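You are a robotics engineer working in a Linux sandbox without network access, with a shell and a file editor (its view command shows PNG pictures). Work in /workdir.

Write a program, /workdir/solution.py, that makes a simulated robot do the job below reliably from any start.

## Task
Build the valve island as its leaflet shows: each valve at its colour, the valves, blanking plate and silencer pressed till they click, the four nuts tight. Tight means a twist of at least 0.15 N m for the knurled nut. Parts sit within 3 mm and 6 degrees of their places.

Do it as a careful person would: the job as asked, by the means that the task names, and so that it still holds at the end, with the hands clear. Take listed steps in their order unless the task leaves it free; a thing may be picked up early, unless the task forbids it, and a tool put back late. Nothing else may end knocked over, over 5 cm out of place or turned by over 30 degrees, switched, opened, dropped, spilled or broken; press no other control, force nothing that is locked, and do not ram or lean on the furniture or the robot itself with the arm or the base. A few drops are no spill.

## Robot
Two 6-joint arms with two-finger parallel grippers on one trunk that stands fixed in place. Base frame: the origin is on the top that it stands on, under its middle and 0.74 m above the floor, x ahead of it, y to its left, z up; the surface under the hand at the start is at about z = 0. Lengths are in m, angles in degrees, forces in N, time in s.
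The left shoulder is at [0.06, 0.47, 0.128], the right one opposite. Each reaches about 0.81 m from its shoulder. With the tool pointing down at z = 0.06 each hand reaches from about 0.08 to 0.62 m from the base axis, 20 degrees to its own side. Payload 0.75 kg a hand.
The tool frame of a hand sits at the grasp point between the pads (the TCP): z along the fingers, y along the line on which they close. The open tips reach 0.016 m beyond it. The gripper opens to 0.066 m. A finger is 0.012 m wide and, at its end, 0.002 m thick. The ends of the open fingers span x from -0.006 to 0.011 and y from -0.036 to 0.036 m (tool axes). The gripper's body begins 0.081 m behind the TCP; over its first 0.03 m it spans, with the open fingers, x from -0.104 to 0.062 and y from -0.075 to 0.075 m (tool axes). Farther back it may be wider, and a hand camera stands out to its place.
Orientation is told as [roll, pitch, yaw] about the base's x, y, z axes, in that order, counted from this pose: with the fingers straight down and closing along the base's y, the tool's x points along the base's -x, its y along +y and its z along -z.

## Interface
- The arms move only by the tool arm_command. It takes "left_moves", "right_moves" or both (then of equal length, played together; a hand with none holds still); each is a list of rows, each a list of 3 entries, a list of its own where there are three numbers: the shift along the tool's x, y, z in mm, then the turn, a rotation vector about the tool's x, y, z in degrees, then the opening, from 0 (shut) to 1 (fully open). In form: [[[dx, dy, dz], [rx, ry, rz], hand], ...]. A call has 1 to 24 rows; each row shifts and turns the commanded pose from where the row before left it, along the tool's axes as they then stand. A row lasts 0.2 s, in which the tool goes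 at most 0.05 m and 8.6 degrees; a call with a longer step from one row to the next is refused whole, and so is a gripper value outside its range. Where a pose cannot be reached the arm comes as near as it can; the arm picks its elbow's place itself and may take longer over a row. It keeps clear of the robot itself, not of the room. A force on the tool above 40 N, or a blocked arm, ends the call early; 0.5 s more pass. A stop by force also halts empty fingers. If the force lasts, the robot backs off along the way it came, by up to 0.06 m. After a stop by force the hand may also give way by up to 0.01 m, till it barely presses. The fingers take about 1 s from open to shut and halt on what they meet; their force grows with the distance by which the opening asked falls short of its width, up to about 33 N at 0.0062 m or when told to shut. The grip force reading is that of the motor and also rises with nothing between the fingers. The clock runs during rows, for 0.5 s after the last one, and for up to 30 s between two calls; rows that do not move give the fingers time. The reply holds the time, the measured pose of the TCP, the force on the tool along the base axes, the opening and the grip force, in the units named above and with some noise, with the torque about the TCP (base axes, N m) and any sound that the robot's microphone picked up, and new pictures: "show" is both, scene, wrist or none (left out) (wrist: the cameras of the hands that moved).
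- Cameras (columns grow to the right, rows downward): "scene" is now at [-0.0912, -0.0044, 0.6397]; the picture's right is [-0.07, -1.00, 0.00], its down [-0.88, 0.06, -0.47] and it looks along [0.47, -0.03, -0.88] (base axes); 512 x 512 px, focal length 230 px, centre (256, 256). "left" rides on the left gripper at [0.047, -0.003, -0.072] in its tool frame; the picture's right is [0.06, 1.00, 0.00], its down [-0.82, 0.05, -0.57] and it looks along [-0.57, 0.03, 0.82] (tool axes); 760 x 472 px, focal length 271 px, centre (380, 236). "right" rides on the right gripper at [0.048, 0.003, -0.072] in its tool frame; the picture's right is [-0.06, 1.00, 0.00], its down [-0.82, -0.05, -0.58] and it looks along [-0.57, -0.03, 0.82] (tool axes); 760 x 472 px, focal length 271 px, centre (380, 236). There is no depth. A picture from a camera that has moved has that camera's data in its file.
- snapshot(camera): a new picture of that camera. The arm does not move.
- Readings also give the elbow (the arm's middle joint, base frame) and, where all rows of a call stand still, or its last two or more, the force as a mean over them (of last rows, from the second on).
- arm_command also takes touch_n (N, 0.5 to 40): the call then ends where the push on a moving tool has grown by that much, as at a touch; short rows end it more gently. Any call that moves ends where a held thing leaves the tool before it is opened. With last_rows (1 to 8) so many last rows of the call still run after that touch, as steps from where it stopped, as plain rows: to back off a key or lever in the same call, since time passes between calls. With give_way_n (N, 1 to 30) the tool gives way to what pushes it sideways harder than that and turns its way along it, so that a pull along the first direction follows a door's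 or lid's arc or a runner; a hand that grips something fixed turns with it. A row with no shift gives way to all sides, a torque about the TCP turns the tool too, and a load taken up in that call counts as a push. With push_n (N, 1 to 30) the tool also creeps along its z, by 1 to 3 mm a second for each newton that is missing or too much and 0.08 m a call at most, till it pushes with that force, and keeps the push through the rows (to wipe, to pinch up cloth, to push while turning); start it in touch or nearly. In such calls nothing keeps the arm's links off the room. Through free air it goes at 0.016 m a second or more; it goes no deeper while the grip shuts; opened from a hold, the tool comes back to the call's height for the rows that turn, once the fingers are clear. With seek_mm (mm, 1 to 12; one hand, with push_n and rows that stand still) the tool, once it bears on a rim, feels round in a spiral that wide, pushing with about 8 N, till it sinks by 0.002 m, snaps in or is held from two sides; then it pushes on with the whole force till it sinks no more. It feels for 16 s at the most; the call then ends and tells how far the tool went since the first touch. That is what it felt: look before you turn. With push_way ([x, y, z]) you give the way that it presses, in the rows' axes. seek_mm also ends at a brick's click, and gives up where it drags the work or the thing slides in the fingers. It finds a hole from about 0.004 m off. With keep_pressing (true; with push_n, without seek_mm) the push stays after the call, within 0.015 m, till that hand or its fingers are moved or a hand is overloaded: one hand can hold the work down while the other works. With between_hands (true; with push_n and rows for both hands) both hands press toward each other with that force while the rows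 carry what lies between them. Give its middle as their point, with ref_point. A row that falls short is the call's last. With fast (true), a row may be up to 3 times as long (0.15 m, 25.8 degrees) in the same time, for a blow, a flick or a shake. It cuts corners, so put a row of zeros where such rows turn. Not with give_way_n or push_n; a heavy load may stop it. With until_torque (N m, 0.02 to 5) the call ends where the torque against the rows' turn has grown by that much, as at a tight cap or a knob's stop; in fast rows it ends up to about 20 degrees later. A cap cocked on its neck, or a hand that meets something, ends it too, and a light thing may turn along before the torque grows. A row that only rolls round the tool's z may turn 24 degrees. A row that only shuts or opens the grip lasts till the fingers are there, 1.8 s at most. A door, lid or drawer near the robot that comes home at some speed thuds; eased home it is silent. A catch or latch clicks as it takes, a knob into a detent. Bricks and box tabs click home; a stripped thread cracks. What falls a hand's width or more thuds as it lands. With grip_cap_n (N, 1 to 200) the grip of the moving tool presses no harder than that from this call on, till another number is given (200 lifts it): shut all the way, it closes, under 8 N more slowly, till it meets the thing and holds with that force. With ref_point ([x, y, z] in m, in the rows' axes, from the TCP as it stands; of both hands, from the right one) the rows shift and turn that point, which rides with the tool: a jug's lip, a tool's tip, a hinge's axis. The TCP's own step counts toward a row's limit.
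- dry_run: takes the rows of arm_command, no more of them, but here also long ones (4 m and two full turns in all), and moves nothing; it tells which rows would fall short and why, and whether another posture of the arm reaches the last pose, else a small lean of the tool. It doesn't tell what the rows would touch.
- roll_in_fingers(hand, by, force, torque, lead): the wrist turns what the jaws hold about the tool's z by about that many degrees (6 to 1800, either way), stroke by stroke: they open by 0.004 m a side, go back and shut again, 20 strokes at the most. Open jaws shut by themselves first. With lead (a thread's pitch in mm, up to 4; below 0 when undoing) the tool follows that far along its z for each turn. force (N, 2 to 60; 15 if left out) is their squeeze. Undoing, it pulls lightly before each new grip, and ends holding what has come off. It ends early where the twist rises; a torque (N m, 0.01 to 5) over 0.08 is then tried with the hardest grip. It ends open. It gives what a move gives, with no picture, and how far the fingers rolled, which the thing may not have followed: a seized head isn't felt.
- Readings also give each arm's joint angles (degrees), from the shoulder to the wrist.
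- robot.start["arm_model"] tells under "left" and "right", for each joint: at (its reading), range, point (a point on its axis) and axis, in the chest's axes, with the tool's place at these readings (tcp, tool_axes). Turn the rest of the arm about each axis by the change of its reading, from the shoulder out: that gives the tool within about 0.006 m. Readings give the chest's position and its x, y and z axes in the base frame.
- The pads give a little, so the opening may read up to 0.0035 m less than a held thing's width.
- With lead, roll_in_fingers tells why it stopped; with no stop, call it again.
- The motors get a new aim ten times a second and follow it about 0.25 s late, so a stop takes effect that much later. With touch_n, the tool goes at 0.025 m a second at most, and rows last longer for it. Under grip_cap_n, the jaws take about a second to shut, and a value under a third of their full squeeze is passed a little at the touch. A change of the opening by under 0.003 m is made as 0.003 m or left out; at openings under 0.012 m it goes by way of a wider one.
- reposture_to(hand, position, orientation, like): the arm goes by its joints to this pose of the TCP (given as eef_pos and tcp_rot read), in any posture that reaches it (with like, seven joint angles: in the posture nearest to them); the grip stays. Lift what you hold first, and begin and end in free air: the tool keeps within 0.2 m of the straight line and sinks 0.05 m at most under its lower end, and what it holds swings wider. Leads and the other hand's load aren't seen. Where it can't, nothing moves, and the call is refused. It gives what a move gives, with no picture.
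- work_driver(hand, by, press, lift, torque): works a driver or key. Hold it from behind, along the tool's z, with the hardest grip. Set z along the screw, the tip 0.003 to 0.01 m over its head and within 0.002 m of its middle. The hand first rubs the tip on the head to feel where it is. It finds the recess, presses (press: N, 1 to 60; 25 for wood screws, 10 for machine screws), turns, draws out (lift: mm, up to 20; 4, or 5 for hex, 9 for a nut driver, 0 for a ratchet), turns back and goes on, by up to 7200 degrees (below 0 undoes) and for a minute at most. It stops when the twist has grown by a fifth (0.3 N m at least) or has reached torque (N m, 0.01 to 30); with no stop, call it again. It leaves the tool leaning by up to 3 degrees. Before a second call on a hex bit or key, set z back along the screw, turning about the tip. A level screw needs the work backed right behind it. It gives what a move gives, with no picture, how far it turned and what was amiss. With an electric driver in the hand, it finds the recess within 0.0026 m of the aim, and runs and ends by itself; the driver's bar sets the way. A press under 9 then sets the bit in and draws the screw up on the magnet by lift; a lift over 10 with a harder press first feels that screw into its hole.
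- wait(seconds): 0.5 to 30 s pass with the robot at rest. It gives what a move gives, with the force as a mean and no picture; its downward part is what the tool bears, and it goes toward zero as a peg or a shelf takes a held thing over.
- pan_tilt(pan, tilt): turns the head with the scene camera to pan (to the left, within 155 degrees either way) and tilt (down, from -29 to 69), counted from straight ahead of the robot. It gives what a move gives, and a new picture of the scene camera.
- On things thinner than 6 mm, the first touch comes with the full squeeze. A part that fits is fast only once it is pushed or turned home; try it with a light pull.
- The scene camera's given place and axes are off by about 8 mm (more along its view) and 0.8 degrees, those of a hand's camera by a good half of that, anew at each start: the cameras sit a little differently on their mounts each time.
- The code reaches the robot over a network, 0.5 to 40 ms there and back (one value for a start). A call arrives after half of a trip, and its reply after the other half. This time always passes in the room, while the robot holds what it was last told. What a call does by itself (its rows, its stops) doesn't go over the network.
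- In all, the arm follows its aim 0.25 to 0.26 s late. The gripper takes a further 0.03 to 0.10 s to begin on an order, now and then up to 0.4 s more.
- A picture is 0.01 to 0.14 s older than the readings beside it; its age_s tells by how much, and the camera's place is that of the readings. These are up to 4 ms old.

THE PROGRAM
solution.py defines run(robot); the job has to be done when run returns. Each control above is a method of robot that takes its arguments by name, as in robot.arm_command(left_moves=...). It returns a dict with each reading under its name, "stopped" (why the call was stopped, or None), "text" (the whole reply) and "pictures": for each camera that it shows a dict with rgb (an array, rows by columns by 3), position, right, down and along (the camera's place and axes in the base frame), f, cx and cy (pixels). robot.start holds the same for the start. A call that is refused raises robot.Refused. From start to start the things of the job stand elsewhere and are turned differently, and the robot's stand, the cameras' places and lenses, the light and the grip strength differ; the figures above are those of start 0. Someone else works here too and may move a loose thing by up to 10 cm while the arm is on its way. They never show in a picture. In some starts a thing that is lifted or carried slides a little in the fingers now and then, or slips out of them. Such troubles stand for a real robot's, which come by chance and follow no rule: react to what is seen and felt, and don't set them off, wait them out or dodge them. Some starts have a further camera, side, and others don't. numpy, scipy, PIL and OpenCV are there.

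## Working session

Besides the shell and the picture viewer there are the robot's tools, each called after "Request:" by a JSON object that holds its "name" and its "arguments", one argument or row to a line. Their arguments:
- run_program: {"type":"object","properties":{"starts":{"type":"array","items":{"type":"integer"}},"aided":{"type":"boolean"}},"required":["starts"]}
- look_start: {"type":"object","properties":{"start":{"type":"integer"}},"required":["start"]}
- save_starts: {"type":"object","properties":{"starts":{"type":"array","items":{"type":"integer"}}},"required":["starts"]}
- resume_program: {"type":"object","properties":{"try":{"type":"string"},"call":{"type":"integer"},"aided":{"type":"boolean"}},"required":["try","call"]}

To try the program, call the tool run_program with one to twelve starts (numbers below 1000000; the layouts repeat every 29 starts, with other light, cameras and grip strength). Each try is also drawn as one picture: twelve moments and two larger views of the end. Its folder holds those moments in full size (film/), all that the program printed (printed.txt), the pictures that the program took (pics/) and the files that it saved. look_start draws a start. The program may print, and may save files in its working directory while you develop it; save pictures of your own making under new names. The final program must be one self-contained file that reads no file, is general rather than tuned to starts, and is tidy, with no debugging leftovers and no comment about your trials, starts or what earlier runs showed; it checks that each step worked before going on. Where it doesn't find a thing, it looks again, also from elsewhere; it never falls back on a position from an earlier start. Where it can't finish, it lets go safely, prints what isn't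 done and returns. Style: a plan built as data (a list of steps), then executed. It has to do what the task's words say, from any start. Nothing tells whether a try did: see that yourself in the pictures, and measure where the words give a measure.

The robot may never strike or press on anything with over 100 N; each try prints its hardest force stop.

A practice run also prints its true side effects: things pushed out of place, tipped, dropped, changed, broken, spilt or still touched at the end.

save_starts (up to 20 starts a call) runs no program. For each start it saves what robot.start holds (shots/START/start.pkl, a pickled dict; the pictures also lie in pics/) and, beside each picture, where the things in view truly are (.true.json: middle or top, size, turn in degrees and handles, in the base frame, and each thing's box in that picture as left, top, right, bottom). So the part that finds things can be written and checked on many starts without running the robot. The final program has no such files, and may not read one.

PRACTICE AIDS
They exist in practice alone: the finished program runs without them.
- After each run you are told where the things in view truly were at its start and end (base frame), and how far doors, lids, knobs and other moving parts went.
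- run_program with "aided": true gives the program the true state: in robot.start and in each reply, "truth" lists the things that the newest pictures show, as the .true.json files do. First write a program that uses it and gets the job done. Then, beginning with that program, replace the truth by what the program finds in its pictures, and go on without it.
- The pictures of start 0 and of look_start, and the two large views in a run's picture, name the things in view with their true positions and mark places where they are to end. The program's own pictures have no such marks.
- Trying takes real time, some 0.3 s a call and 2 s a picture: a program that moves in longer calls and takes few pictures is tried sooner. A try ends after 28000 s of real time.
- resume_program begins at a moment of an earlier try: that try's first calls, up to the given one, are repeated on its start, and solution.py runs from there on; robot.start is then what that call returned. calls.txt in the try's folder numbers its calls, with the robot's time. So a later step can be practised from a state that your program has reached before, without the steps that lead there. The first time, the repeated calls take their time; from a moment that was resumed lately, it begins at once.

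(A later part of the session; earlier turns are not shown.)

```bash
cd /workdir && cat src/c_vision.py src/j_run.py src/z_log.py
```

```text
# ---------------------------------------------------------------- seeing

Body = namedtuple("Body", "shape pose")
Edges = namedtuple("Edges", "points tangents change")  # in a body's own frame
Fit = namedtuple("Fit", "pose quality count sharpness")


class View:
    """A picture with its camera's pose. The fingers, if they show, hide what lies behind them."""

    def __init__(self, picture, camera, fingers=None):
        self.rgb, self.f = picture["rgb"], picture["f"]
        self.centre = np.array([picture["cx"], picture["cy"]]) - 0.5
        self.camera, self.hiding = camera, [fingers] if fingers else []

    @property
    def eye(self):
        return self.camera[:3, 3]

    def pixels(self, points):
        local = apply(inverse(self.camera), points)
        return local[..., :2] / np.maximum(local[..., 2:], 1) * self.f + self.centre

    def rays(self, pixels):
        flat = (np.asarray(pixels, float) - self.centre) / self.f
        return np.concatenate([flat, np.ones_like(flat[..., :1])], -1) @ self.camera[:3, :3].T

    def at_height(self, pixels, z):
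        rays = self.rays(pixels)
        return self.eye + rays * ((z - self.eye[2]) / np.minimum(rays[..., 2:], -1e-3))

    def looks_down_on(self, point):
        return angle(self.eye - point, Z) < 48

    def shows(self, pixels, margin=2):
        return ((pixels > margin) & (pixels < np.array(self.rgb.shape[1::-1]) - 1 - margin)).all(-1)

    def cover(self, bodies, margin=0):
        """The part of the picture that the bodies take up, with a margin in pixels."""
        mask = np.zeros(self.rgb.shape[:2], np.uint8)
        for shape, where in bodies:
            for corners in apply(where, shape.hulls):
                ahead = (corners - self.eye) @ self.camera[:3, 2] > 5
                if ahead.sum() > 2:
                    outline = np.clip(self.pixels(corners[ahead]), -5000, 5000).round().astype(np.int32)
                    cv2.fillConvexPoly(mask, cv2.convexHull(outline), 1)
        return cv2.dilate(mask, np.ones((2 * margin + 1, 2 * margin + 1)))

    def covers(self, bodies, pixels, margin=0):
        return cv2.remap(self.cover(bodies, margin), pixels.astype(np.float32), None, cv2.INTER_NEAREST) > 0

    def colours(self, pixels, blur=0.0):
        image = self.rgb.astype(np.float32)
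        if blur > 0.4:
            image = cv2.GaussianBlur(image, (0, 0), blur)
        return cv2.remap(image, pixels.astype(np.float32), None, cv2.INTER_CUBIC, borderMode=cv2.BORDER_REPLICATE)


def told_camera(picture):
    axes = Rotation.from_matrix(np.array([picture["right"], picture["down"], picture["along"]]).T).as_matrix()
    return pose(np.array(picture["position"]) * 1000, axes)


def draw(bodies, eye, rays):
    """For each ray: the body that it meets first (-1 for the mat), the solid in it, and the colour there."""
    nearest = np.full(len(rays), np.inf)
    body, solid, colour = np.full(len(rays), -1), np.zeros(len(rays), int), np.tile(MAT, (len(rays), 1))
    for index, (shape, where) in enumerate(bodies):
        origin, local = apply(inverse(where), eye), rays @ where[:3, :3]
        near = np.flatnonzero(norm(np.cross(shape.middle - origin, unit(local))) < norm(shape.size) / 2)
        if len(near):
            depth, solids, normals = shape.hit(origin, local[near])
            first = depth < nearest[near]
            near, solids = near[first], solids[first]
            up = np.clip(normals[first] @ where[2, :3], 0, 1)[:, None]
            nearest[near], body[near], solid[near] = depth[first], index, solids
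            colour[near] = shape.paints[solids, 0] * up + shape.paints[solids, 1] * (1 - up)
    return body, solid, colour


def contrast(rgb):
    """Brightness and two hues, each counted from the mat's."""
    def measures(colour):
        total = colour.sum(-1) + 30
        return np.stack([np.log(total), 2.5 * (colour[..., 0] - colour[..., 1]) / total,
                         2.5 * (colour[..., 2] - colour[..., 1]) / total], -1)
    return np.clip(measures(np.maximum(rgb, 0)) - measures(MAT), -1.2, 1.2).astype(np.float32)


def mat_colour(colours):
    """The mat's colour among these: the commonest of the greenish ones."""
    share = colours[:, 1] / (colours[:, [0, 2]].mean(1) + 5)
    greenish = colours[(share > 1.08) & (share < 2.2) & (colours[:, 1] > 30)]
    return np.maximum(np.median(greenish if len(greenish) > 20 else colours, 0), 5)


def search(view, shape, poses, radius, others=(), cells=36, rim=3, weights=(1, 1, 1)):
    """Slides a drawing of the shape in each pose over the table; gives (likeness, pose), the best first."""
    middle = np.mean([apply(p, shape.middle) for p in poses], 0)
    distance = norm(middle - view.eye)
    step = max(norm(shape.size) / cells, 0.7 * distance / view.f)
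    corners = np.vstack([apply(p, shape.corners) for p in poses]) - view.eye
    cast = view.eye + corners * (middle[2] - view.eye[2]) / np.minimum(corners[:, 2:], -1)
    inner, slide = min(math.ceil(np.abs(cast - middle).max() / step) + rim, 2 * cells), math.ceil(radius / step)
    ticks = np.arange(-inner - slide, inner + slide + 1) * step
    grid = middle + ticks[None, :, None] * X + ticks[:, None, None] * Y
    pixels, rays = view.pixels(grid), grid - view.eye
    zoom = step * view.f / distance
    colours = view.colours(pixels, 0.4 * zoom)
    clear = view.shows(pixels) & ~view.covers(view.hiding, pixels, 4)
    if clear.sum() < 100:
        return [(0.0, poses[0])]
    seen = contrast(colours * MAT / mat_colour(colours[clear])) * np.float32(weights)
    clear &= ~view.covers(others, pixels, 1)
    seen *= clear[..., None]
    energy, results = (seen ** 2).sum(2), []
    patch = rays[slide:-slide, slide:-slide]
    for where in poses:
        body, _, colour = draw([Body(shape, where)], view.eye, patch.reshape(-1, 3))
        drawn = contrast(cv2.GaussianBlur(colour.reshape(patch.shape), (0, 0), max(0.6, 0.7 / zoom))) * np.float32(weights)
        mask = cv2.dilate((body == 0).reshape(patch.shape[:2]).astype(np.float32), np.ones((2 * rim + 1,) * 2))
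        own = (drawn ** 2).sum(2)
        shown = cv2.matchTemplate(clear.astype(np.float32), own, cv2.TM_CCORR)
        around = cv2.matchTemplate(energy, mask, cv2.TM_CCORR)
        spread = np.maximum(around, 0.2 * own.sum()) * (0.7 * np.maximum(shown, 0) + 0.3 * own.sum())
        likeness = cv2.matchTemplate(seen, drawn, cv2.TM_CCORR) / np.sqrt(spread + 1e-6)
        _, best, _, (column, row) = cv2.minMaxLoc(likeness)
        results.append((best, pose([(column - slide) * step, (row - slide) * step, 0]) @ where))
    return sorted(results, key=lambda result: -result[0])


def visible_edges(view, body, others, faint=False):
    """The body's edges that show: points, tangents, and the change of colour to expect across them."""
    shape, where = body
    rows = shape.outline(apply(inverse(where), view.eye))
    pixels = view.pixels(apply(where, rows[:, :3]))
    lengthwise = view.pixels(apply(where, rows[:, :3] + rows[:, 3:6])) - pixels
    keep = view.shows(pixels, 6) & (norm(lengthwise) > 0.3 * view.f / norm(apply(where, rows[:, :3]) - view.eye))
    rows, pixels = rows[keep], pixels[keep]
    across = crosswise(view, where, Edges(rows[:, :3], rows[:, 3:6], None))
    rays = view.rays(np.vstack([pixels + offset * across for offset in (-1.2, 1.2, -3.5, 3.5)]))
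    met, solid, colour = (a.reshape(4, len(pixels), *a.shape[1:]) for a in draw([body, *others, *view.hiding], view.eye, rays))
    change = colour[1] - colour[0]
    keep = ((met[:2] == 0) & (solid[:2] == rows[:, 6])).any(0) & (met < 1).all(0)
    if not faint:
        keep &= norm(change) > 0.3 * ((colour[0] + colour[1]).mean(1) / 2 + 25)
        keep &= norm(colour[2] - colour[0]) + norm(colour[3] - colour[1]) < 0.8 * norm(change)
    return Edges(rows[keep, :3], rows[keep, 3:6], change[keep])


def trace(view, body):
    """The body's edges just where this picture shows them, so that the least slip tells in a later one."""
    edges = visible_edges(view, body, [], faint=True)
    edges = edges._replace(change=0 * edges.change)
    if not len(edges.points):
        return edges
    points, across = apply(body.pose, edges.points), crosswise(view, body.pose, edges)
    pixels, depths = view.pixels(points), (points - view.eye) @ view.camera[:3, 2:3]
    offsets, strength = nearest_edges(view, pixels, across, edges.change, 2)
    points = apply(inverse(body.pose), view.eye + depths * view.rays(pixels + offsets[:, None] * across))
    return Edges(*(column[strength > 0.2] for column in edges._replace(points=points)))


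def fit(view, body, looseness, ranges, others=(), axes=np.eye(3), traced=None):
    """Moves the body till its edges, or the traced ones, lie on the picture's; ranges: how far off to look for them.

    looseness: how far it may be off along and about the axes, in mm and degrees.
    The result holds the pose, the share of edge points that were found, their number, and
    the matrix that weighs an error of that pose in its own frame.
    """
    frame = pose(apply(body.pose, body.shape.middle), axes)
    prior = np.diag(1 / np.r_[looseness[:3], np.radians(looseness[3:])] ** 2)
    six, where = np.zeros(6), body.pose
    for reach in ranges:
        edges = traced or visible_edges(view, Body(body.shape, where), others)
        if len(edges.points) < 12:
            return Fit(body.pose, 0.0, 0, np.zeros((6, 6)))
        pixels, across = view.pixels(apply(where, edges.points)), crosswise(view, where, edges)
        offsets, strength = nearest_edges(view, pixels, across, edges.change, reach)
        targets, points = pixels + offsets[:, None] * across, apply(inverse(frame) @ body.pose, edges.points)

        def misses(values):
            return ((view.pixels(apply(frame @ as_pose(values), points)) - targets) * across).sum(1)

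        for width in np.array([1.0, 0.5, 0.25, 0.2]) * reach:
            miss = misses(six)
            slopes = np.array([(misses(six + nudge) - miss) * 1e4 for nudge in np.eye(6) * 1e-4]).T
            weights = strength / (1 + (miss / width) ** 2) ** 2
            normal = slopes.T @ (slopes * weights[:, None])
            six = six - np.linalg.solve(normal + prior, slopes.T @ (weights * miss) + prior @ six)
        where = frame @ as_pose(six) @ inverse(frame) @ body.pose
    found = (np.abs(misses(six)) < 1.0) & (strength > (0.12 if traced else 0.25))
    carry = np.array([as_six(inverse(frame) @ where @ as_pose(nudge) @ inverse(where) @ frame) * 1e4
                      for nudge in np.eye(6) * 1e-4]).T
    return Fit(where, found.mean(), int(found.sum()), carry.T @ normal @ carry)


def sweep(view, where, edges, frame, shifts, axis, turns):
    """The pose, after one of these shifts and turns in the frame, at which the edges lie best on the picture's."""
    edges = Edges(*(column[::2] for column in edges))
    if len(edges.points) < 6:
        return where
    across = 1.5 * crosswise(view, where, edges)
    turned = np.array([frame @ turn(axis, degrees) @ inverse(frame) @ where for degrees in turns])
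    shifts = np.asarray(shifts) @ frame[:3, :3].T
    pixels = view.pixels(np.array([apply(each, edges.points) for each in turned])[:, None] + shifts[:, None])
    before, after = (view.colours((pixels + side * across).reshape(-1, len(across), 2), 1.2) for side in (-1, 1))
    rise = after - before
    clarity = np.minimum(norm(rise) / ((before + after).mean(2) / 2 + 25), 0.5) * ((rise * edges.change).sum(2) >= 0)
    best_turn, best_shift = divmod(clarity.sum(1).argmax(), len(shifts))
    return pose(shifts[best_shift]) @ turned[best_turn]


def crosswise(view, where, edges):
    """The directions in the picture that cross the edges of a body in that pose."""
    here, ahead = (view.pixels(apply(where, edges.points + share * edges.tangents)) for share in (0, 0.1))
    return unit(ahead - here) @ np.array([[0, 1], [-1, 0]])


def nearest_edges(view, pixels, across, change, reach):
    """How far across from each pixel the picture changes colour in the way expected, and how clearly."""
    steps = np.arange(-reach - 1.5, reach + 1.6, 0.5)
    colours = view.colours(pixels[:, None] + steps[None, :, None] * across[:, None], 0.7 if reach < 6 else 1.0)
    rise = colours[:, 4:] - colours[:, :-4]
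    level = (colours[:, 4:] + colours[:, :-4]).mean(2) / 2 + 25
    size = norm(rise) * ((rise * change[:, None]).sum(2) >= 0)
    offsets = steps[3:-3]
    peak = (size[:, 1:-1] >= size[:, :-2]) & (size[:, 1:-1] > size[:, 2:])
    clarity = np.minimum(size / level, 0.5)[:, 1:-1] * 2 * peak
    best = (clarity * np.exp(-0.5 * (offsets / (0.7 * reach)) ** 2)).argmax(1)
    every = np.arange(len(pixels))
    before, top, after = size[every, best], size[every, best + 1], size[every, best + 2]
    fine = np.clip(0.25 * (after - before) / np.maximum(2 * top - before - after, 1e-3), -0.25, 0.25)
    return offsets[best] + fine, clarity[every, best]


def patches(view, known, reach):
    """Places on the mat, within reach of the camera, where it shows something other than the known bodies."""
    grid = np.stack([*np.meshgrid(np.arange(-40, 640, 2.0), np.arange(-660, 660, 2.0)), np.full((660, 340), 10.0)], -1)
    pixels = view.pixels(grid)
    usable = (view.shows(pixels) & (norm(grid - view.eye) < reach) & ((grid - view.eye) @ view.camera[:3, 2] > 10)
              & ~view.covers(list(known) + view.hiding, pixels, round(8 * view.f / view.eye[2])))
    for foot, radius in FEET:
        usable &= norm(grid[..., :2] - foot) > radius
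    if usable.sum() < 500:
        return []
    colours = np.clip(view.colours(pixels, 0.7), 0, 255)
    mat = mat_colour(colours[usable])
    green = opened(usable & (norm(contrast(colours * MAT / mat)[..., 1:]) < 0.17), 9)
    if not green.any():
        return []
    usable &= cv2.fillConvexPoly(np.zeros_like(green), cv2.convexHull(cv2.findNonZero(green)), 1) > 0
    filled = np.where(usable[..., None], colours, mat)
    around = cv2.medianBlur(filled.astype(np.uint8), 75) + np.float32(1)
    odd = usable & (norm(contrast(filled * MAT / around) * [0.45, 1, 1]) > 0.24)
    odd = opened(cv2.morphologyEx(odd.astype(np.uint8), cv2.MORPH_CLOSE, np.ones((5, 5))), 5)
    count, labels, stats, _ = cv2.connectedComponentsWithStats(odd)
    depth = cv2.distanceTransform(odd, cv2.DIST_L2, 3)
    return [grid.reshape(-1, 3)[(depth * (labels == label)).argmax()] * [1, 1, 0]
            for label in sorted(range(1, count), key=lambda label: -stats[label, 4]) if stats[label, 4] > 50]


def opened(mask, width):
    """The mask without what is narrower than that."""
    return cv2.morphologyEx(mask.astype(np.uint8), cv2.MORPH_OPEN, np.ones((width, width)))


def visibility(view, body, others):
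    """The share of the body that the picture shows."""
    corners = body.shape.corners
    points = apply(body.pose, corners + 0.1 * (np.repeat(body.shape.hulls.mean(1), 16, 0) - corners))
    first = draw([body, *others, *view.hiding], view.eye, points - view.eye)[0]
    return np.mean(view.shows(view.pixels(points)) & ((points - view.eye) @ view.camera[:3, 2] > 10) & (first == 0))


def evidence(view, body, others):
    """For each square millimetre of the body that shows: how much more like its paint it is than like the mat."""
    pixels = np.clip(view.pixels(apply(body.pose, body.shape.corners)), 0, view.rgb.shape[1::-1])
    step = view.f / norm(apply(body.pose, body.shape.middle) - view.eye)
    ticks = [np.arange(low - 12 * step, high + 12 * step, step) for low, high in zip(pixels.min(0), pixels.max(0))]
    grid = np.stack(np.meshgrid(*ticks), -1)
    met, _, paints = draw([body, *others, *view.hiding], view.eye, view.rays(grid).reshape(-1, 3))
    shown, colours = view.shows(grid).ravel(), view.colours(grid, 0.7).reshape(-1, 3)
    own, bare = shown & (met == 0), shown & (met < 0)
    if not own.any() or not bare.any():
        return np.zeros(1)
    seen, drawn = contrast(colours[own] * MAT / mat_colour(colours[bare])), contrast(paints[own])
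    light, hue, paint_hue = seen[:, 0], seen[:, 1:], 0.75 * drawn[:, 1:]
    shadow_hue = np.clip(hue, 0.25 * np.minimum(light, 0)[:, None], 0)
    from_mat = (norm(hue - shadow_hue) / 0.07) ** 2 + (light / np.where(light > 0, 0.35, 0.7)) ** 2
    from_paint = (norm(hue - paint_hue) / (0.12 + 0.3 * norm(paint_hue))) ** 2 + ((light - drawn[:, 0]) / 0.6) ** 2
    return np.exp(-from_paint / 2) - np.exp(-from_mat / 2)


Match = namedtuple("Match", "likeness kind pose")


def recognise(view, place, others, unusual):
    """The kinds and resting poses that are most like what the picture shows near the place, the best first."""
    rough, weights = [], (0.4 if view.hiding else 1, 1, 1)
    for kind in UPS:
        for up in UPS[kind][0] + UPS[kind][1] * unusual:
            yaws = [0] if kind in ROUND and abs(up[2]) == 1 else range(0, 360, 30)
            poses = [pose(place) @ turn(Z, yaw) @ resting(kind, up) for yaw in yaws]
            rough += [Match(likeness, kind, where)
                      for likeness, where in search(view, SHAPES[kind], poses, 32, others, 22, 3, weights)[:2]]
    fine = []
    for _, kind, where in sorted(rough, key=lambda match: -match.likeness)[:5]:
        about = pose(apply(where, SHAPES[kind].middle))
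        poses = [about @ turn(Z, yaw) @ inverse(about) @ where for yaw in range(-15, 16, 5)]
        likeness, where = search(view, SHAPES[kind], poses, 8, others, 44, 5, weights)[0]
        fine.append(Match(likeness, kind, where))
    return sorted(fine, key=lambda match: -match.likeness)




# ---------------------------------------------------------------- the plan

# seat: the part's place on the manifold; depth: how far above it the part begins to engage; rest: how far above it
# the part stops without force; lean: how far the hand may lean there; after: the step that it stands on.
Step = namedtuple("Step", "name kind seat depth rest lean finish after")
COLOURS = ("red", "green", "yellow", "blue")
PLAN = [
    *(Step(f"{c} valve", f"{c} valve", (STATIONS[c], 0, TOP), PIN_HEIGHT, 2, 31, Builder.click_home, None)
      for c in COLOURS),
    Step("silencer", "silencer", (*PORT[:2], PORT[2] - 14.5), 14, 4, 61, Builder.click_home, None),
    Step("blanking plate", "blanking plate", (STATIONS["black"], 0, TOP), PIN_HEIGHT, 2, 31, Builder.click_home, None),
    *(Step(f"{c} coil", "coil", (STATIONS[c], STEM_Y, TOP + BODY_TOP), STEM_TOP - BODY_TOP, 0, 31, Builder.leave,
           f"{c} valve") for c in COLOURS),
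    *(Step(f"{c} nut", "nut", (STATIONS[c], STEM_Y, TOP + BODY_TOP + COIL_HEIGHT), 12, 8, 1, Builder.screw_tight,
           f"{c} coil") for c in COLOURS),
]

TRIES = 6


def attempt(builder, name, action, restore):
    """Repeats the action, restoring order before each new try, till it works; tells whether it did."""
    for count in range(TRIES):
        try:
            if count:
                restore()
            action()
            return True
        except (Trouble, builder.robot.Refused) as trouble:
            builder.mishaps += 1
            print(f"{name}: {trouble}")
            log("TROUBLE", name, trouble)
    return False


def run(robot):
    builder = Builder(robot)
    hook(builder, "begin")
    if attempt(builder, "getting ready", builder.prepare, builder.free_hands):
        hook(builder, "ready")
        work(builder)


def work(builder):
    for step in PLAN:
        if step.name not in [done.name for done in builder.mounted] and step.after in [None, *(done.name for done in builder.mounted)]:
            log("STEP", step.name)
            if not attempt(builder, step.name, lambda: builder.mount(step), builder.recover):
                attempt(builder, "clearing the hands", builder.recover, builder.free_hands)
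            hook(builder, step.name)
    attempt(builder, "clearing the hands", builder.overview, builder.free_hands)
    for line in builder.faults + [f"{step.name}: not mounted" for step in PLAN if step not in builder.mounted]:
        print("Not done:", line)


def log(*values):
    with open("out.txt", "a") as file:
        print(*values, file=file)


def six(a, b):
    s = as_six(inverse(a) @ b)
    return np.r_[s[:3], np.degrees(s[3:])].round(2)


def say(tag, r, arm=None):
    skip = ('left_', 'right_', 'chest', 'head', 'truth', 'pictures', 'left joints allow', 'right joints allow', 'stops so far')
    keep = [l for l in r['text'].split('\n') if l.strip() and not l.startswith(skip)]
    log(tag, ' | '.join(keep)[:600], '' if arm is None else (arm.tool[:3, 3].round(1).tolist(), r[arm.side + '_ft_force'], round(arm.gap, 1)))


def hear(r, arm):
    if 'heard' in r['text'] or r.get('stopped'):
        say('   !', r, arm)


def hook(builder, name):
    pass
```

```bash
cd /workdir && cat dev.py; for f in build.sh full.sh from.sh show.sh last.py sub.py; do echo "--- $f"; cat $f; done
```

```text
import os; os.environ['OMP_NUM_THREADS']='1'; os.environ['OPENBLAS_NUM_THREADS']='1'
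import pickle,json,glob,sys,time
import island as I
from island import *
from mont import mont
np.set_printoptions(linewidth=200,suppress=True,precision=2)
def overlay(view,bodies,others=(),scale=3,pad=25,gamma=0.75,size=None,text=None,traced=None):
    pts=np.vstack([apply(b.pose,(traced or visible_edges(view,b,[o for o in list(bodies)+list(others) if o is not b])).points) for b in bodies])
    px=view.pixels(pts); H,W=view.rgb.shape[:2]
    allp=px if len(px) else view.pixels(apply(bodies[0].pose,bodies[0].shape.middle))[None]
    lo=np.clip(allp.min(0)-pad,0,[W-20,H-20]).astype(int); hi=np.clip(allp.max(0)+pad,lo+20,[W,H]).astype(int)
    im=(255*(view.rgb[lo[1]:hi[1],lo[0]:hi[0],::-1]/255.)**gamma).astype(np.uint8)
    if size: scale=min(size[0]/im.shape[1],size[1]/im.shape[0])
    im=cv2.resize(im,None,fx=scale,fy=scale,interpolation=cv2.INTER_CUBIC)
    for p in px: cv2.circle(im,tuple(np.round(((p-lo+0.5)*scale-0.5)*4).astype(int)),5,(255,0,255),-1,cv2.LINE_AA,2)
    if text: cv2.putText(im,text,(2,12),0,0.45,(0,255,255),1)
    return im
def read_tool(o,h): return pose(np.array(o[h+'_eef_pos'])*1000,Rotation.from_euler('xyz',o[h+'_tcp_rot'],degrees=True).as_matrix()@FINGERS_DOWN)
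def read_q(o,h): return np.radians(np.delete(o[h+'_joint angles'],2))*JOINT_SIGNS[h]
def truth_of(o): return o.get('truth') or []
def dump(cell,name='state.pkl'):
    r=cell.robot; cell.robot=None
    for a in cell.arms: a.robot=None
    pickle.dump(cell,open(name,'wb')); cell.robot=r
    for a in cell.arms: a.robot=r
def load(robot,name):
    cell=pickle.load(open(name,'rb')); cell.robot=robot
    for a in cell.arms:
        if a.shoulder.ndim==1: a.shoulder=pose(a.shoulder)
        a.robot=robot; a.note(robot.start)
    return cell
def load_pic(path):
    j=json.load(open(path[:-4]+'.json')); j['rgb']=cv2.imread(path)[...,::-1].copy(); return j
def offline(state):
    c=pickle.load(open(state,'rb'))
    for a in c.arms:
        if a.shoulder.ndim==1: a.shoulder=pose(a.shoulder)
    return c
def view_of(c,path,gap=66):
    p=load_pic(path); side=path[:-4].split('_')[-1]
    if side=='scene': return View(p,c.head_error@told_camera(p))
    arm=[a for a in c.arms if a.side==side][0]
    read=backward(SHOULDER[side],told_camera(p)@inverse(arm.told_mount))
    tool=forward(arm.shoulder,read+arm.offsets)
    return View(p,tool@arm.mount,Body(fingers_shape(gap),tool))
def render(view,bodies,step=2):
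    H,W=view.rgb.shape[:2]; px=np.stack(np.meshgrid(np.arange(0,W,step),np.arange(0,H,step)),-1).astype(float)
    return draw(bodies,view.eye,view.rays(px.reshape(-1,2)))[2].reshape(px.shape[0],px.shape[1],3)[...,::-1].astype(np.uint8)
def tile(ims,cols=3,size=(400,400)):
    out=[]
    for im in ims:
        s=min(size[0]/im.shape[1],size[1]/im.shape[0]); im=cv2.resize(im,None,fx=s,fy=s,interpolation=cv2.INTER_AREA if s<1 else cv2.INTER_CUBIC)[:size[1],:size[0]]
        out.append(cv2.copyMakeBorder(im,0,size[1]-im.shape[0],0,size[0]-im.shape[1],0))
    while len(out)%cols: out.append(np.zeros_like(out[0]))
    return np.vstack([np.hstack(out[i:i+cols]) for i in range(0,len(out),cols)])
def tru(r,c,name,high=False):
    for t in truth_of(r):
        if name in t['name'] and (not high or t['centre'][2]>.04): log('   truth',t['name'],{k:v for k,v in t.items() if k in('centre','yaw','tilt','foot_top_z')})
def jac(arm,q=None):
    tool,pts,ax=chain(arm.shoulder,arm.joints if q is None else q)
    return np.vstack([np.cross(ax,tool[:3,3]-pts).T/1000,ax.T])
def torque(arm,r):
    return jac(arm).T@np.r_[r[arm.side+'_ft_force'],r[arm.side+'_moment']]

VIEWS=[]
def record(c):
    import copy
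    old=Arm.view; ov=Cell.overview
    def state(): return dict(manifold=c.manifold,leaflet=c.leaflet,mounted=list(c.mounted),loose=[copy.copy(t) for t in c.loose],held=copy.copy(c.held),traced=getattr(c,'traced',None))
    def keep(v,side,gap):
        arm=[a for a in c.arms if a.side==side]
        with open('views.pkl','ab') as f: pickle.dump(dict(read=arm and arm[0].read,side=side,camera=v.camera,f=v.f,gap=gap,tool=v.hiding[0].pose if v.hiding else None,sum=int(v.rgb.sum()),**state()),f)
        VIEWS.append(1); log('#view',len(VIEWS)-1,side); return v
    Arm.view=lambda self: keep(old(self),self.side,self.gap)
    Cell.overview=lambda self: keep(ov(self),'scene',0)
def recorded(run):
    rows=[]
    with open(run+'/views.pkl','rb') as f:
        while True:
            try: rows.append(pickle.load(f))
            except EOFError: break
    files=sorted(glob.glob(run+'/pics/*.png'),key=lambda p:int(os.path.basename(p).split('_')[0]))[-len(rows):]
    for r,p in zip(rows,files): r['path']=p
    return rows
def replay(row):
    p=load_pic(row['path']); assert int(p['rgb'].sum())==row['sum'],row['path']
    v=View(p,row['camera'],None if row['tool'] is None else Body(fingers_shape(row['gap']),row['tool']))
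    c=Builder.__new__(Builder); c.mishaps=0
    import copy,types
    for k in ('manifold','leaflet','mounted','loose','held'): setattr(c,k,copy.deepcopy(row[k]))
    c.holder=types.SimpleNamespace(tool=row['tool']); c.traced=row.get('traced')
    return c,v
STEP={s.name:s for s in PLAN}
def fitter(robot,path):
    c=pickle.load(open(path,'rb')); c.__class__=Builder; c.faults=getattr(c,'faults',[]); c.looks=getattr(c,'looks',[]); c.last_place=getattr(c,'last_place',c.manifold[:3,3]); c.mounted=[STEP[s.name] for s in c.mounted]; c.robot=robot
    for a in c.arms:
        if a.shoulder.ndim==1: a.shoulder=pose(a.shoulder)
        a.clicks=0; a.robot=robot; a.note(robot.start)
    record(c); return c
def mark(c,name):
    dump(c,name+'.pkl'); log('MARK',name,c.robot.wait(seconds=.5)['time_s'])

def hook(c,name):
    if name=='begin': record(c)
    else: mark(c,name.replace(' ','_'))
I.hook=hook
--- build.sh
cd /workdir; cat src/*.py > island.py
--- full.sh
cd /workdir; sh build.sh; printf "import sys; sys.path.insert(0,'/workdir')\nfrom dev import *\n" > solution.py
--- from.sh
# usage: from.sh RUN MARK [last step]  -> writes solution.py that goes on after that mark
R=/workdir/runs/$1; T=$(grep "MARK $2 " $R/out.txt | awk '{print $3}'); grep " $T s wait" $R/calls.txt
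cat > /workdir/solution.py <<EE
import sys; sys.path.insert(0,'/workdir')
from dev import *
def run(robot):
    c=fitter(robot,'$R/$2.pkl')
    if '$3': del I.PLAN[[s.name for s in PLAN].index('$3')+1:]
    work(c)
EE
--- show.sh
# usage: show.sh RUN [from pattern] [lines]
python3 - "$@" <<'P'
import sys,re
run=sys.argv[1]; pat=sys.argv[2] if len(sys.argv)>2 else ''; n=int(sys.argv[3]) if len(sys.argv)>3 else 10**6
out=[]; view=''; on=not pat
for l in open(f'/workdir/runs/{run}/out.txt'):
    l=l.rstrip()
    if l.startswith('#view'): view='#'+l.split()[1]+' '; continue
    if pat and pat in l: on=True
    if not on or re.match(r'\s+miss|gauge|   push',l): continue
    l=re.sub(r'np.float\d+','',l); l=re.sub(r' +',' ',l).replace('time_s: ','').replace('; the commanded pose is now the measured one','').replace(' (the readings are from after the stop)','')
    l=re.sub(r'(-?\d+\.\d\d*)(?=[ \],])',lambda m:m.group(1),l).replace('[ ','[').replace(' ]',']')
    l=re.sub(r'\[([-\d. ]+)\]',lambda m:'['+' '.join(('%.1f'%float(x)).replace('-0.0','0').replace('.0','') for x in m.group(1).split())+']',l)
    if re.match(r' (held|island|slid|rel)',l) and out and re.match(r'#',out[-1]) and not view: out[-1]+=l; continue
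    if l.startswith(' stroke') and out and out[-1].startswith(' strokes'): out[-1]+=' '+'/'.join(l.split()[1:3]); continue
    if l.startswith(' stroke'): l=' strokes '+'/'.join(l.split()[1:3])
    out.append((view+l.strip() if view else l)[:230]); view=''
print('\n'.join(out[:n]))
P
--- last.py
from dev import *
run=sys.argv[1]; rows=recorded('runs/'+run); idx=[int(a) for a in sys.argv[2:]]; ims=[]
for i in idx:
    c,v=replay(rows[i]); bodies=[t.body for t in c.loose]+[c.island]
    if c.held: bodies.append(Body(c.held.body.shape,rows[i]['tool']@c.held.pose))
    im=np.ascontiguousarray((255*(v.rgb[...,::-1]/255.)**.75).astype(np.uint8)); im=cv2.resize(im,None,fx=2,fy=2,interpolation=cv2.INTER_CUBIC)
    for b in bodies:
        e=visible_edges(v,b,[o for o in bodies if o is not b])
        for p in v.pixels(apply(b.pose,e.points)): cv2.circle(im,tuple(np.round(p*2+.5).astype(int)),1,(255,0,255),-1)
    if rows[i]['side']!='scene': im=im[:900,260:1260]
    cv2.putText(im,str(i%len(rows)),(5,30),0,1,(0,255,255),2); ims.append(im)
n=len(ims); cv2.imwrite('v/a.png',tile(ims,min(n,3),(660,600) if n>2 else (800,720)))
--- sub.py
def sub(p,*pairs):
    s=open(p).read()
    for a,b in pairs:
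        assert s.count(a)>=1,(p,a); s=s.replace(a,b)
    open(p,'w').write(s)
```

```bash
cd /workdir && for s in 1 3 4 5 6 7; do echo "== $s"; grep -E "TROUBLE|STEP|MARK" runs/039_start$s/out.txt | grep -v "^MARK" | cut -c1-130 | uniq -c | awk '{$1=$1};1' | tr '\n' ';' | cut -c1-2600; echo; done
```

```text
== 1
1 STEP red valve;1 STEP green valve;1 STEP yellow valve;1 TROUBLE yellow valve the yellow valve is no longer where it was;1 STEP blue valve;1 TROUBLE blue valve the blue valve can't be made out in the fingers;1 STEP silencer;1 STEP blanking plate;1 STEP red coil;1 STEP green coil;1 STEP yellow coil;1 STEP blue coil;2 TROUBLE blue coil the manifold is no longer where it was;1 STEP red nut;1 STEP green nut;6 TROUBLE green nut the manifold is no longer where it was;1 STEP yellow nut;1 TROUBLE yellow nut the manifold is no longer where it was;1 TROUBLE yellow nut the fingers don't hold the nut as they should;1 TROUBLE yellow nut the manifold is no longer where it was;3 TROUBLE yellow nut no nut is in sight and in reach;1 STEP blue nut;2 TROUBLE blue nut the nut turns without getting tight;4 TROUBLE blue nut the manifold is no longer where it was;

== 3
1 STEP red valve;1 STEP green valve;1 STEP yellow valve;1 TROUBLE yellow valve the part doesn't sit in its place;5 TROUBLE yellow valve no yellow valve is in sight and in reach;1 STEP blue valve;6 TROUBLE blue valve the manifold is no longer where it was;1 STEP silencer;1 STEP blanking plate;2 TROUBLE blanking plate the manifold is no longer where it was;4 TROUBLE blanking plate no blanking plate is in sight and in reach;1 STEP red coil;1 STEP green coil;6 TROUBLE green coil the part doesn't go onto its seat;6 TROUBLE clearing the hands the manifold is not in sight;1 STEP red nut;1 TROUBLE red nut the manifold is no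 longer where it was;5 TROUBLE red nut the manifold is not in sight;6 TROUBLE clearing the hands the manifold is not in sight;

== 4
1 STEP red valve;1 TROUBLE red valve the red valve can't be made out in the fingers;1 STEP green valve;1 STEP yellow valve;1 STEP blue valve;1 STEP silencer;1 STEP blanking plate;1 STEP red coil;1 STEP green coil;1 STEP yellow coil;1 STEP blue coil;1 STEP red nut;1 STEP green nut;2 TROUBLE green nut the manifold is no longer where it was;1 STEP yellow nut;2 TROUBLE yellow nut the manifold is no longer where it was;1 TROUBLE yellow nut the right arm was stopped: stopped in row 7 (right hand): the held thing left the tool; the commanded pose is n;1 TROUBLE yellow nut the manifold is no longer where it was;1 TROUBLE yellow nut the right arm was stopped: stopped in row 7 (right hand): the held thing left the tool; the commanded pose is n;1 TROUBLE yellow nut the manifold is no longer where it was;1 STEP blue nut;6 TROUBLE blue nut the manifold is no longer where it was;

== 5
1 STEP red valve;1 STEP green valve;1 TROUBLE green valve the part doesn't go onto its seat;1 STEP yellow valve;1 TROUBLE yellow valve the part doesn't go onto its seat;1 STEP blue valve;1 TROUBLE blue valve the part doesn't go onto its seat;1 STEP silencer;1 STEP blanking plate;1 STEP red coil;1 STEP green coil;1 STEP yellow coil;1 STEP blue coil;1 STEP red nut;1 STEP green nut;1 STEP yellow nut;1 STEP blue nut;

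== 6
1 STEP red valve;1 STEP green valve;1 TROUBLE green valve the part can't be taken there as it lies in the fingers;1 STEP yellow valve;1 STEP blue valve;1 TROUBLE blue valve the blue valve can't be made out in the fingers;1 STEP silencer;2 TROUBLE silencer the fingers don't hold the silencer as they should;1 TROUBLE silencer the silencer can't be made out in the fingers;1 TROUBLE silencer the fingers don't hold the silencer as they should;1 TROUBLE silencer the silencer can't be made out in the fingers;1 STEP blanking plate;1 STEP red coil;1 STEP green coil;1 STEP yellow coil;1 STEP blue coil;1 STEP red nut;1 STEP green nut;1 STEP yellow nut;1 TROUBLE yellow nut the fingers don't hold the nut as they should;5 TROUBLE yellow nut the part doesn't go onto its seat;1 STEP blue nut;1 TROUBLE blue nut the fingers don't hold the nut as they should;5 TROUBLE blue nut no nut is in sight and in reach;

== 7
1 STEP red valve;1 STEP green valve;1 STEP yellow valve;1 STEP blue valve;1 STEP silencer;1 TROUBLE silencer the part doesn't sit in its place;5 TROUBLE silencer no silencer is in sight and in reach;1 STEP blanking plate;1 STEP red coil;1 STEP green coil;1 STEP yellow coil;1 STEP blue coil;6 TROUBLE blue coil the fingers don't hold the coil as they should;1 STEP red nut;1 STEP green nut;1 STEP yellow nut;
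```

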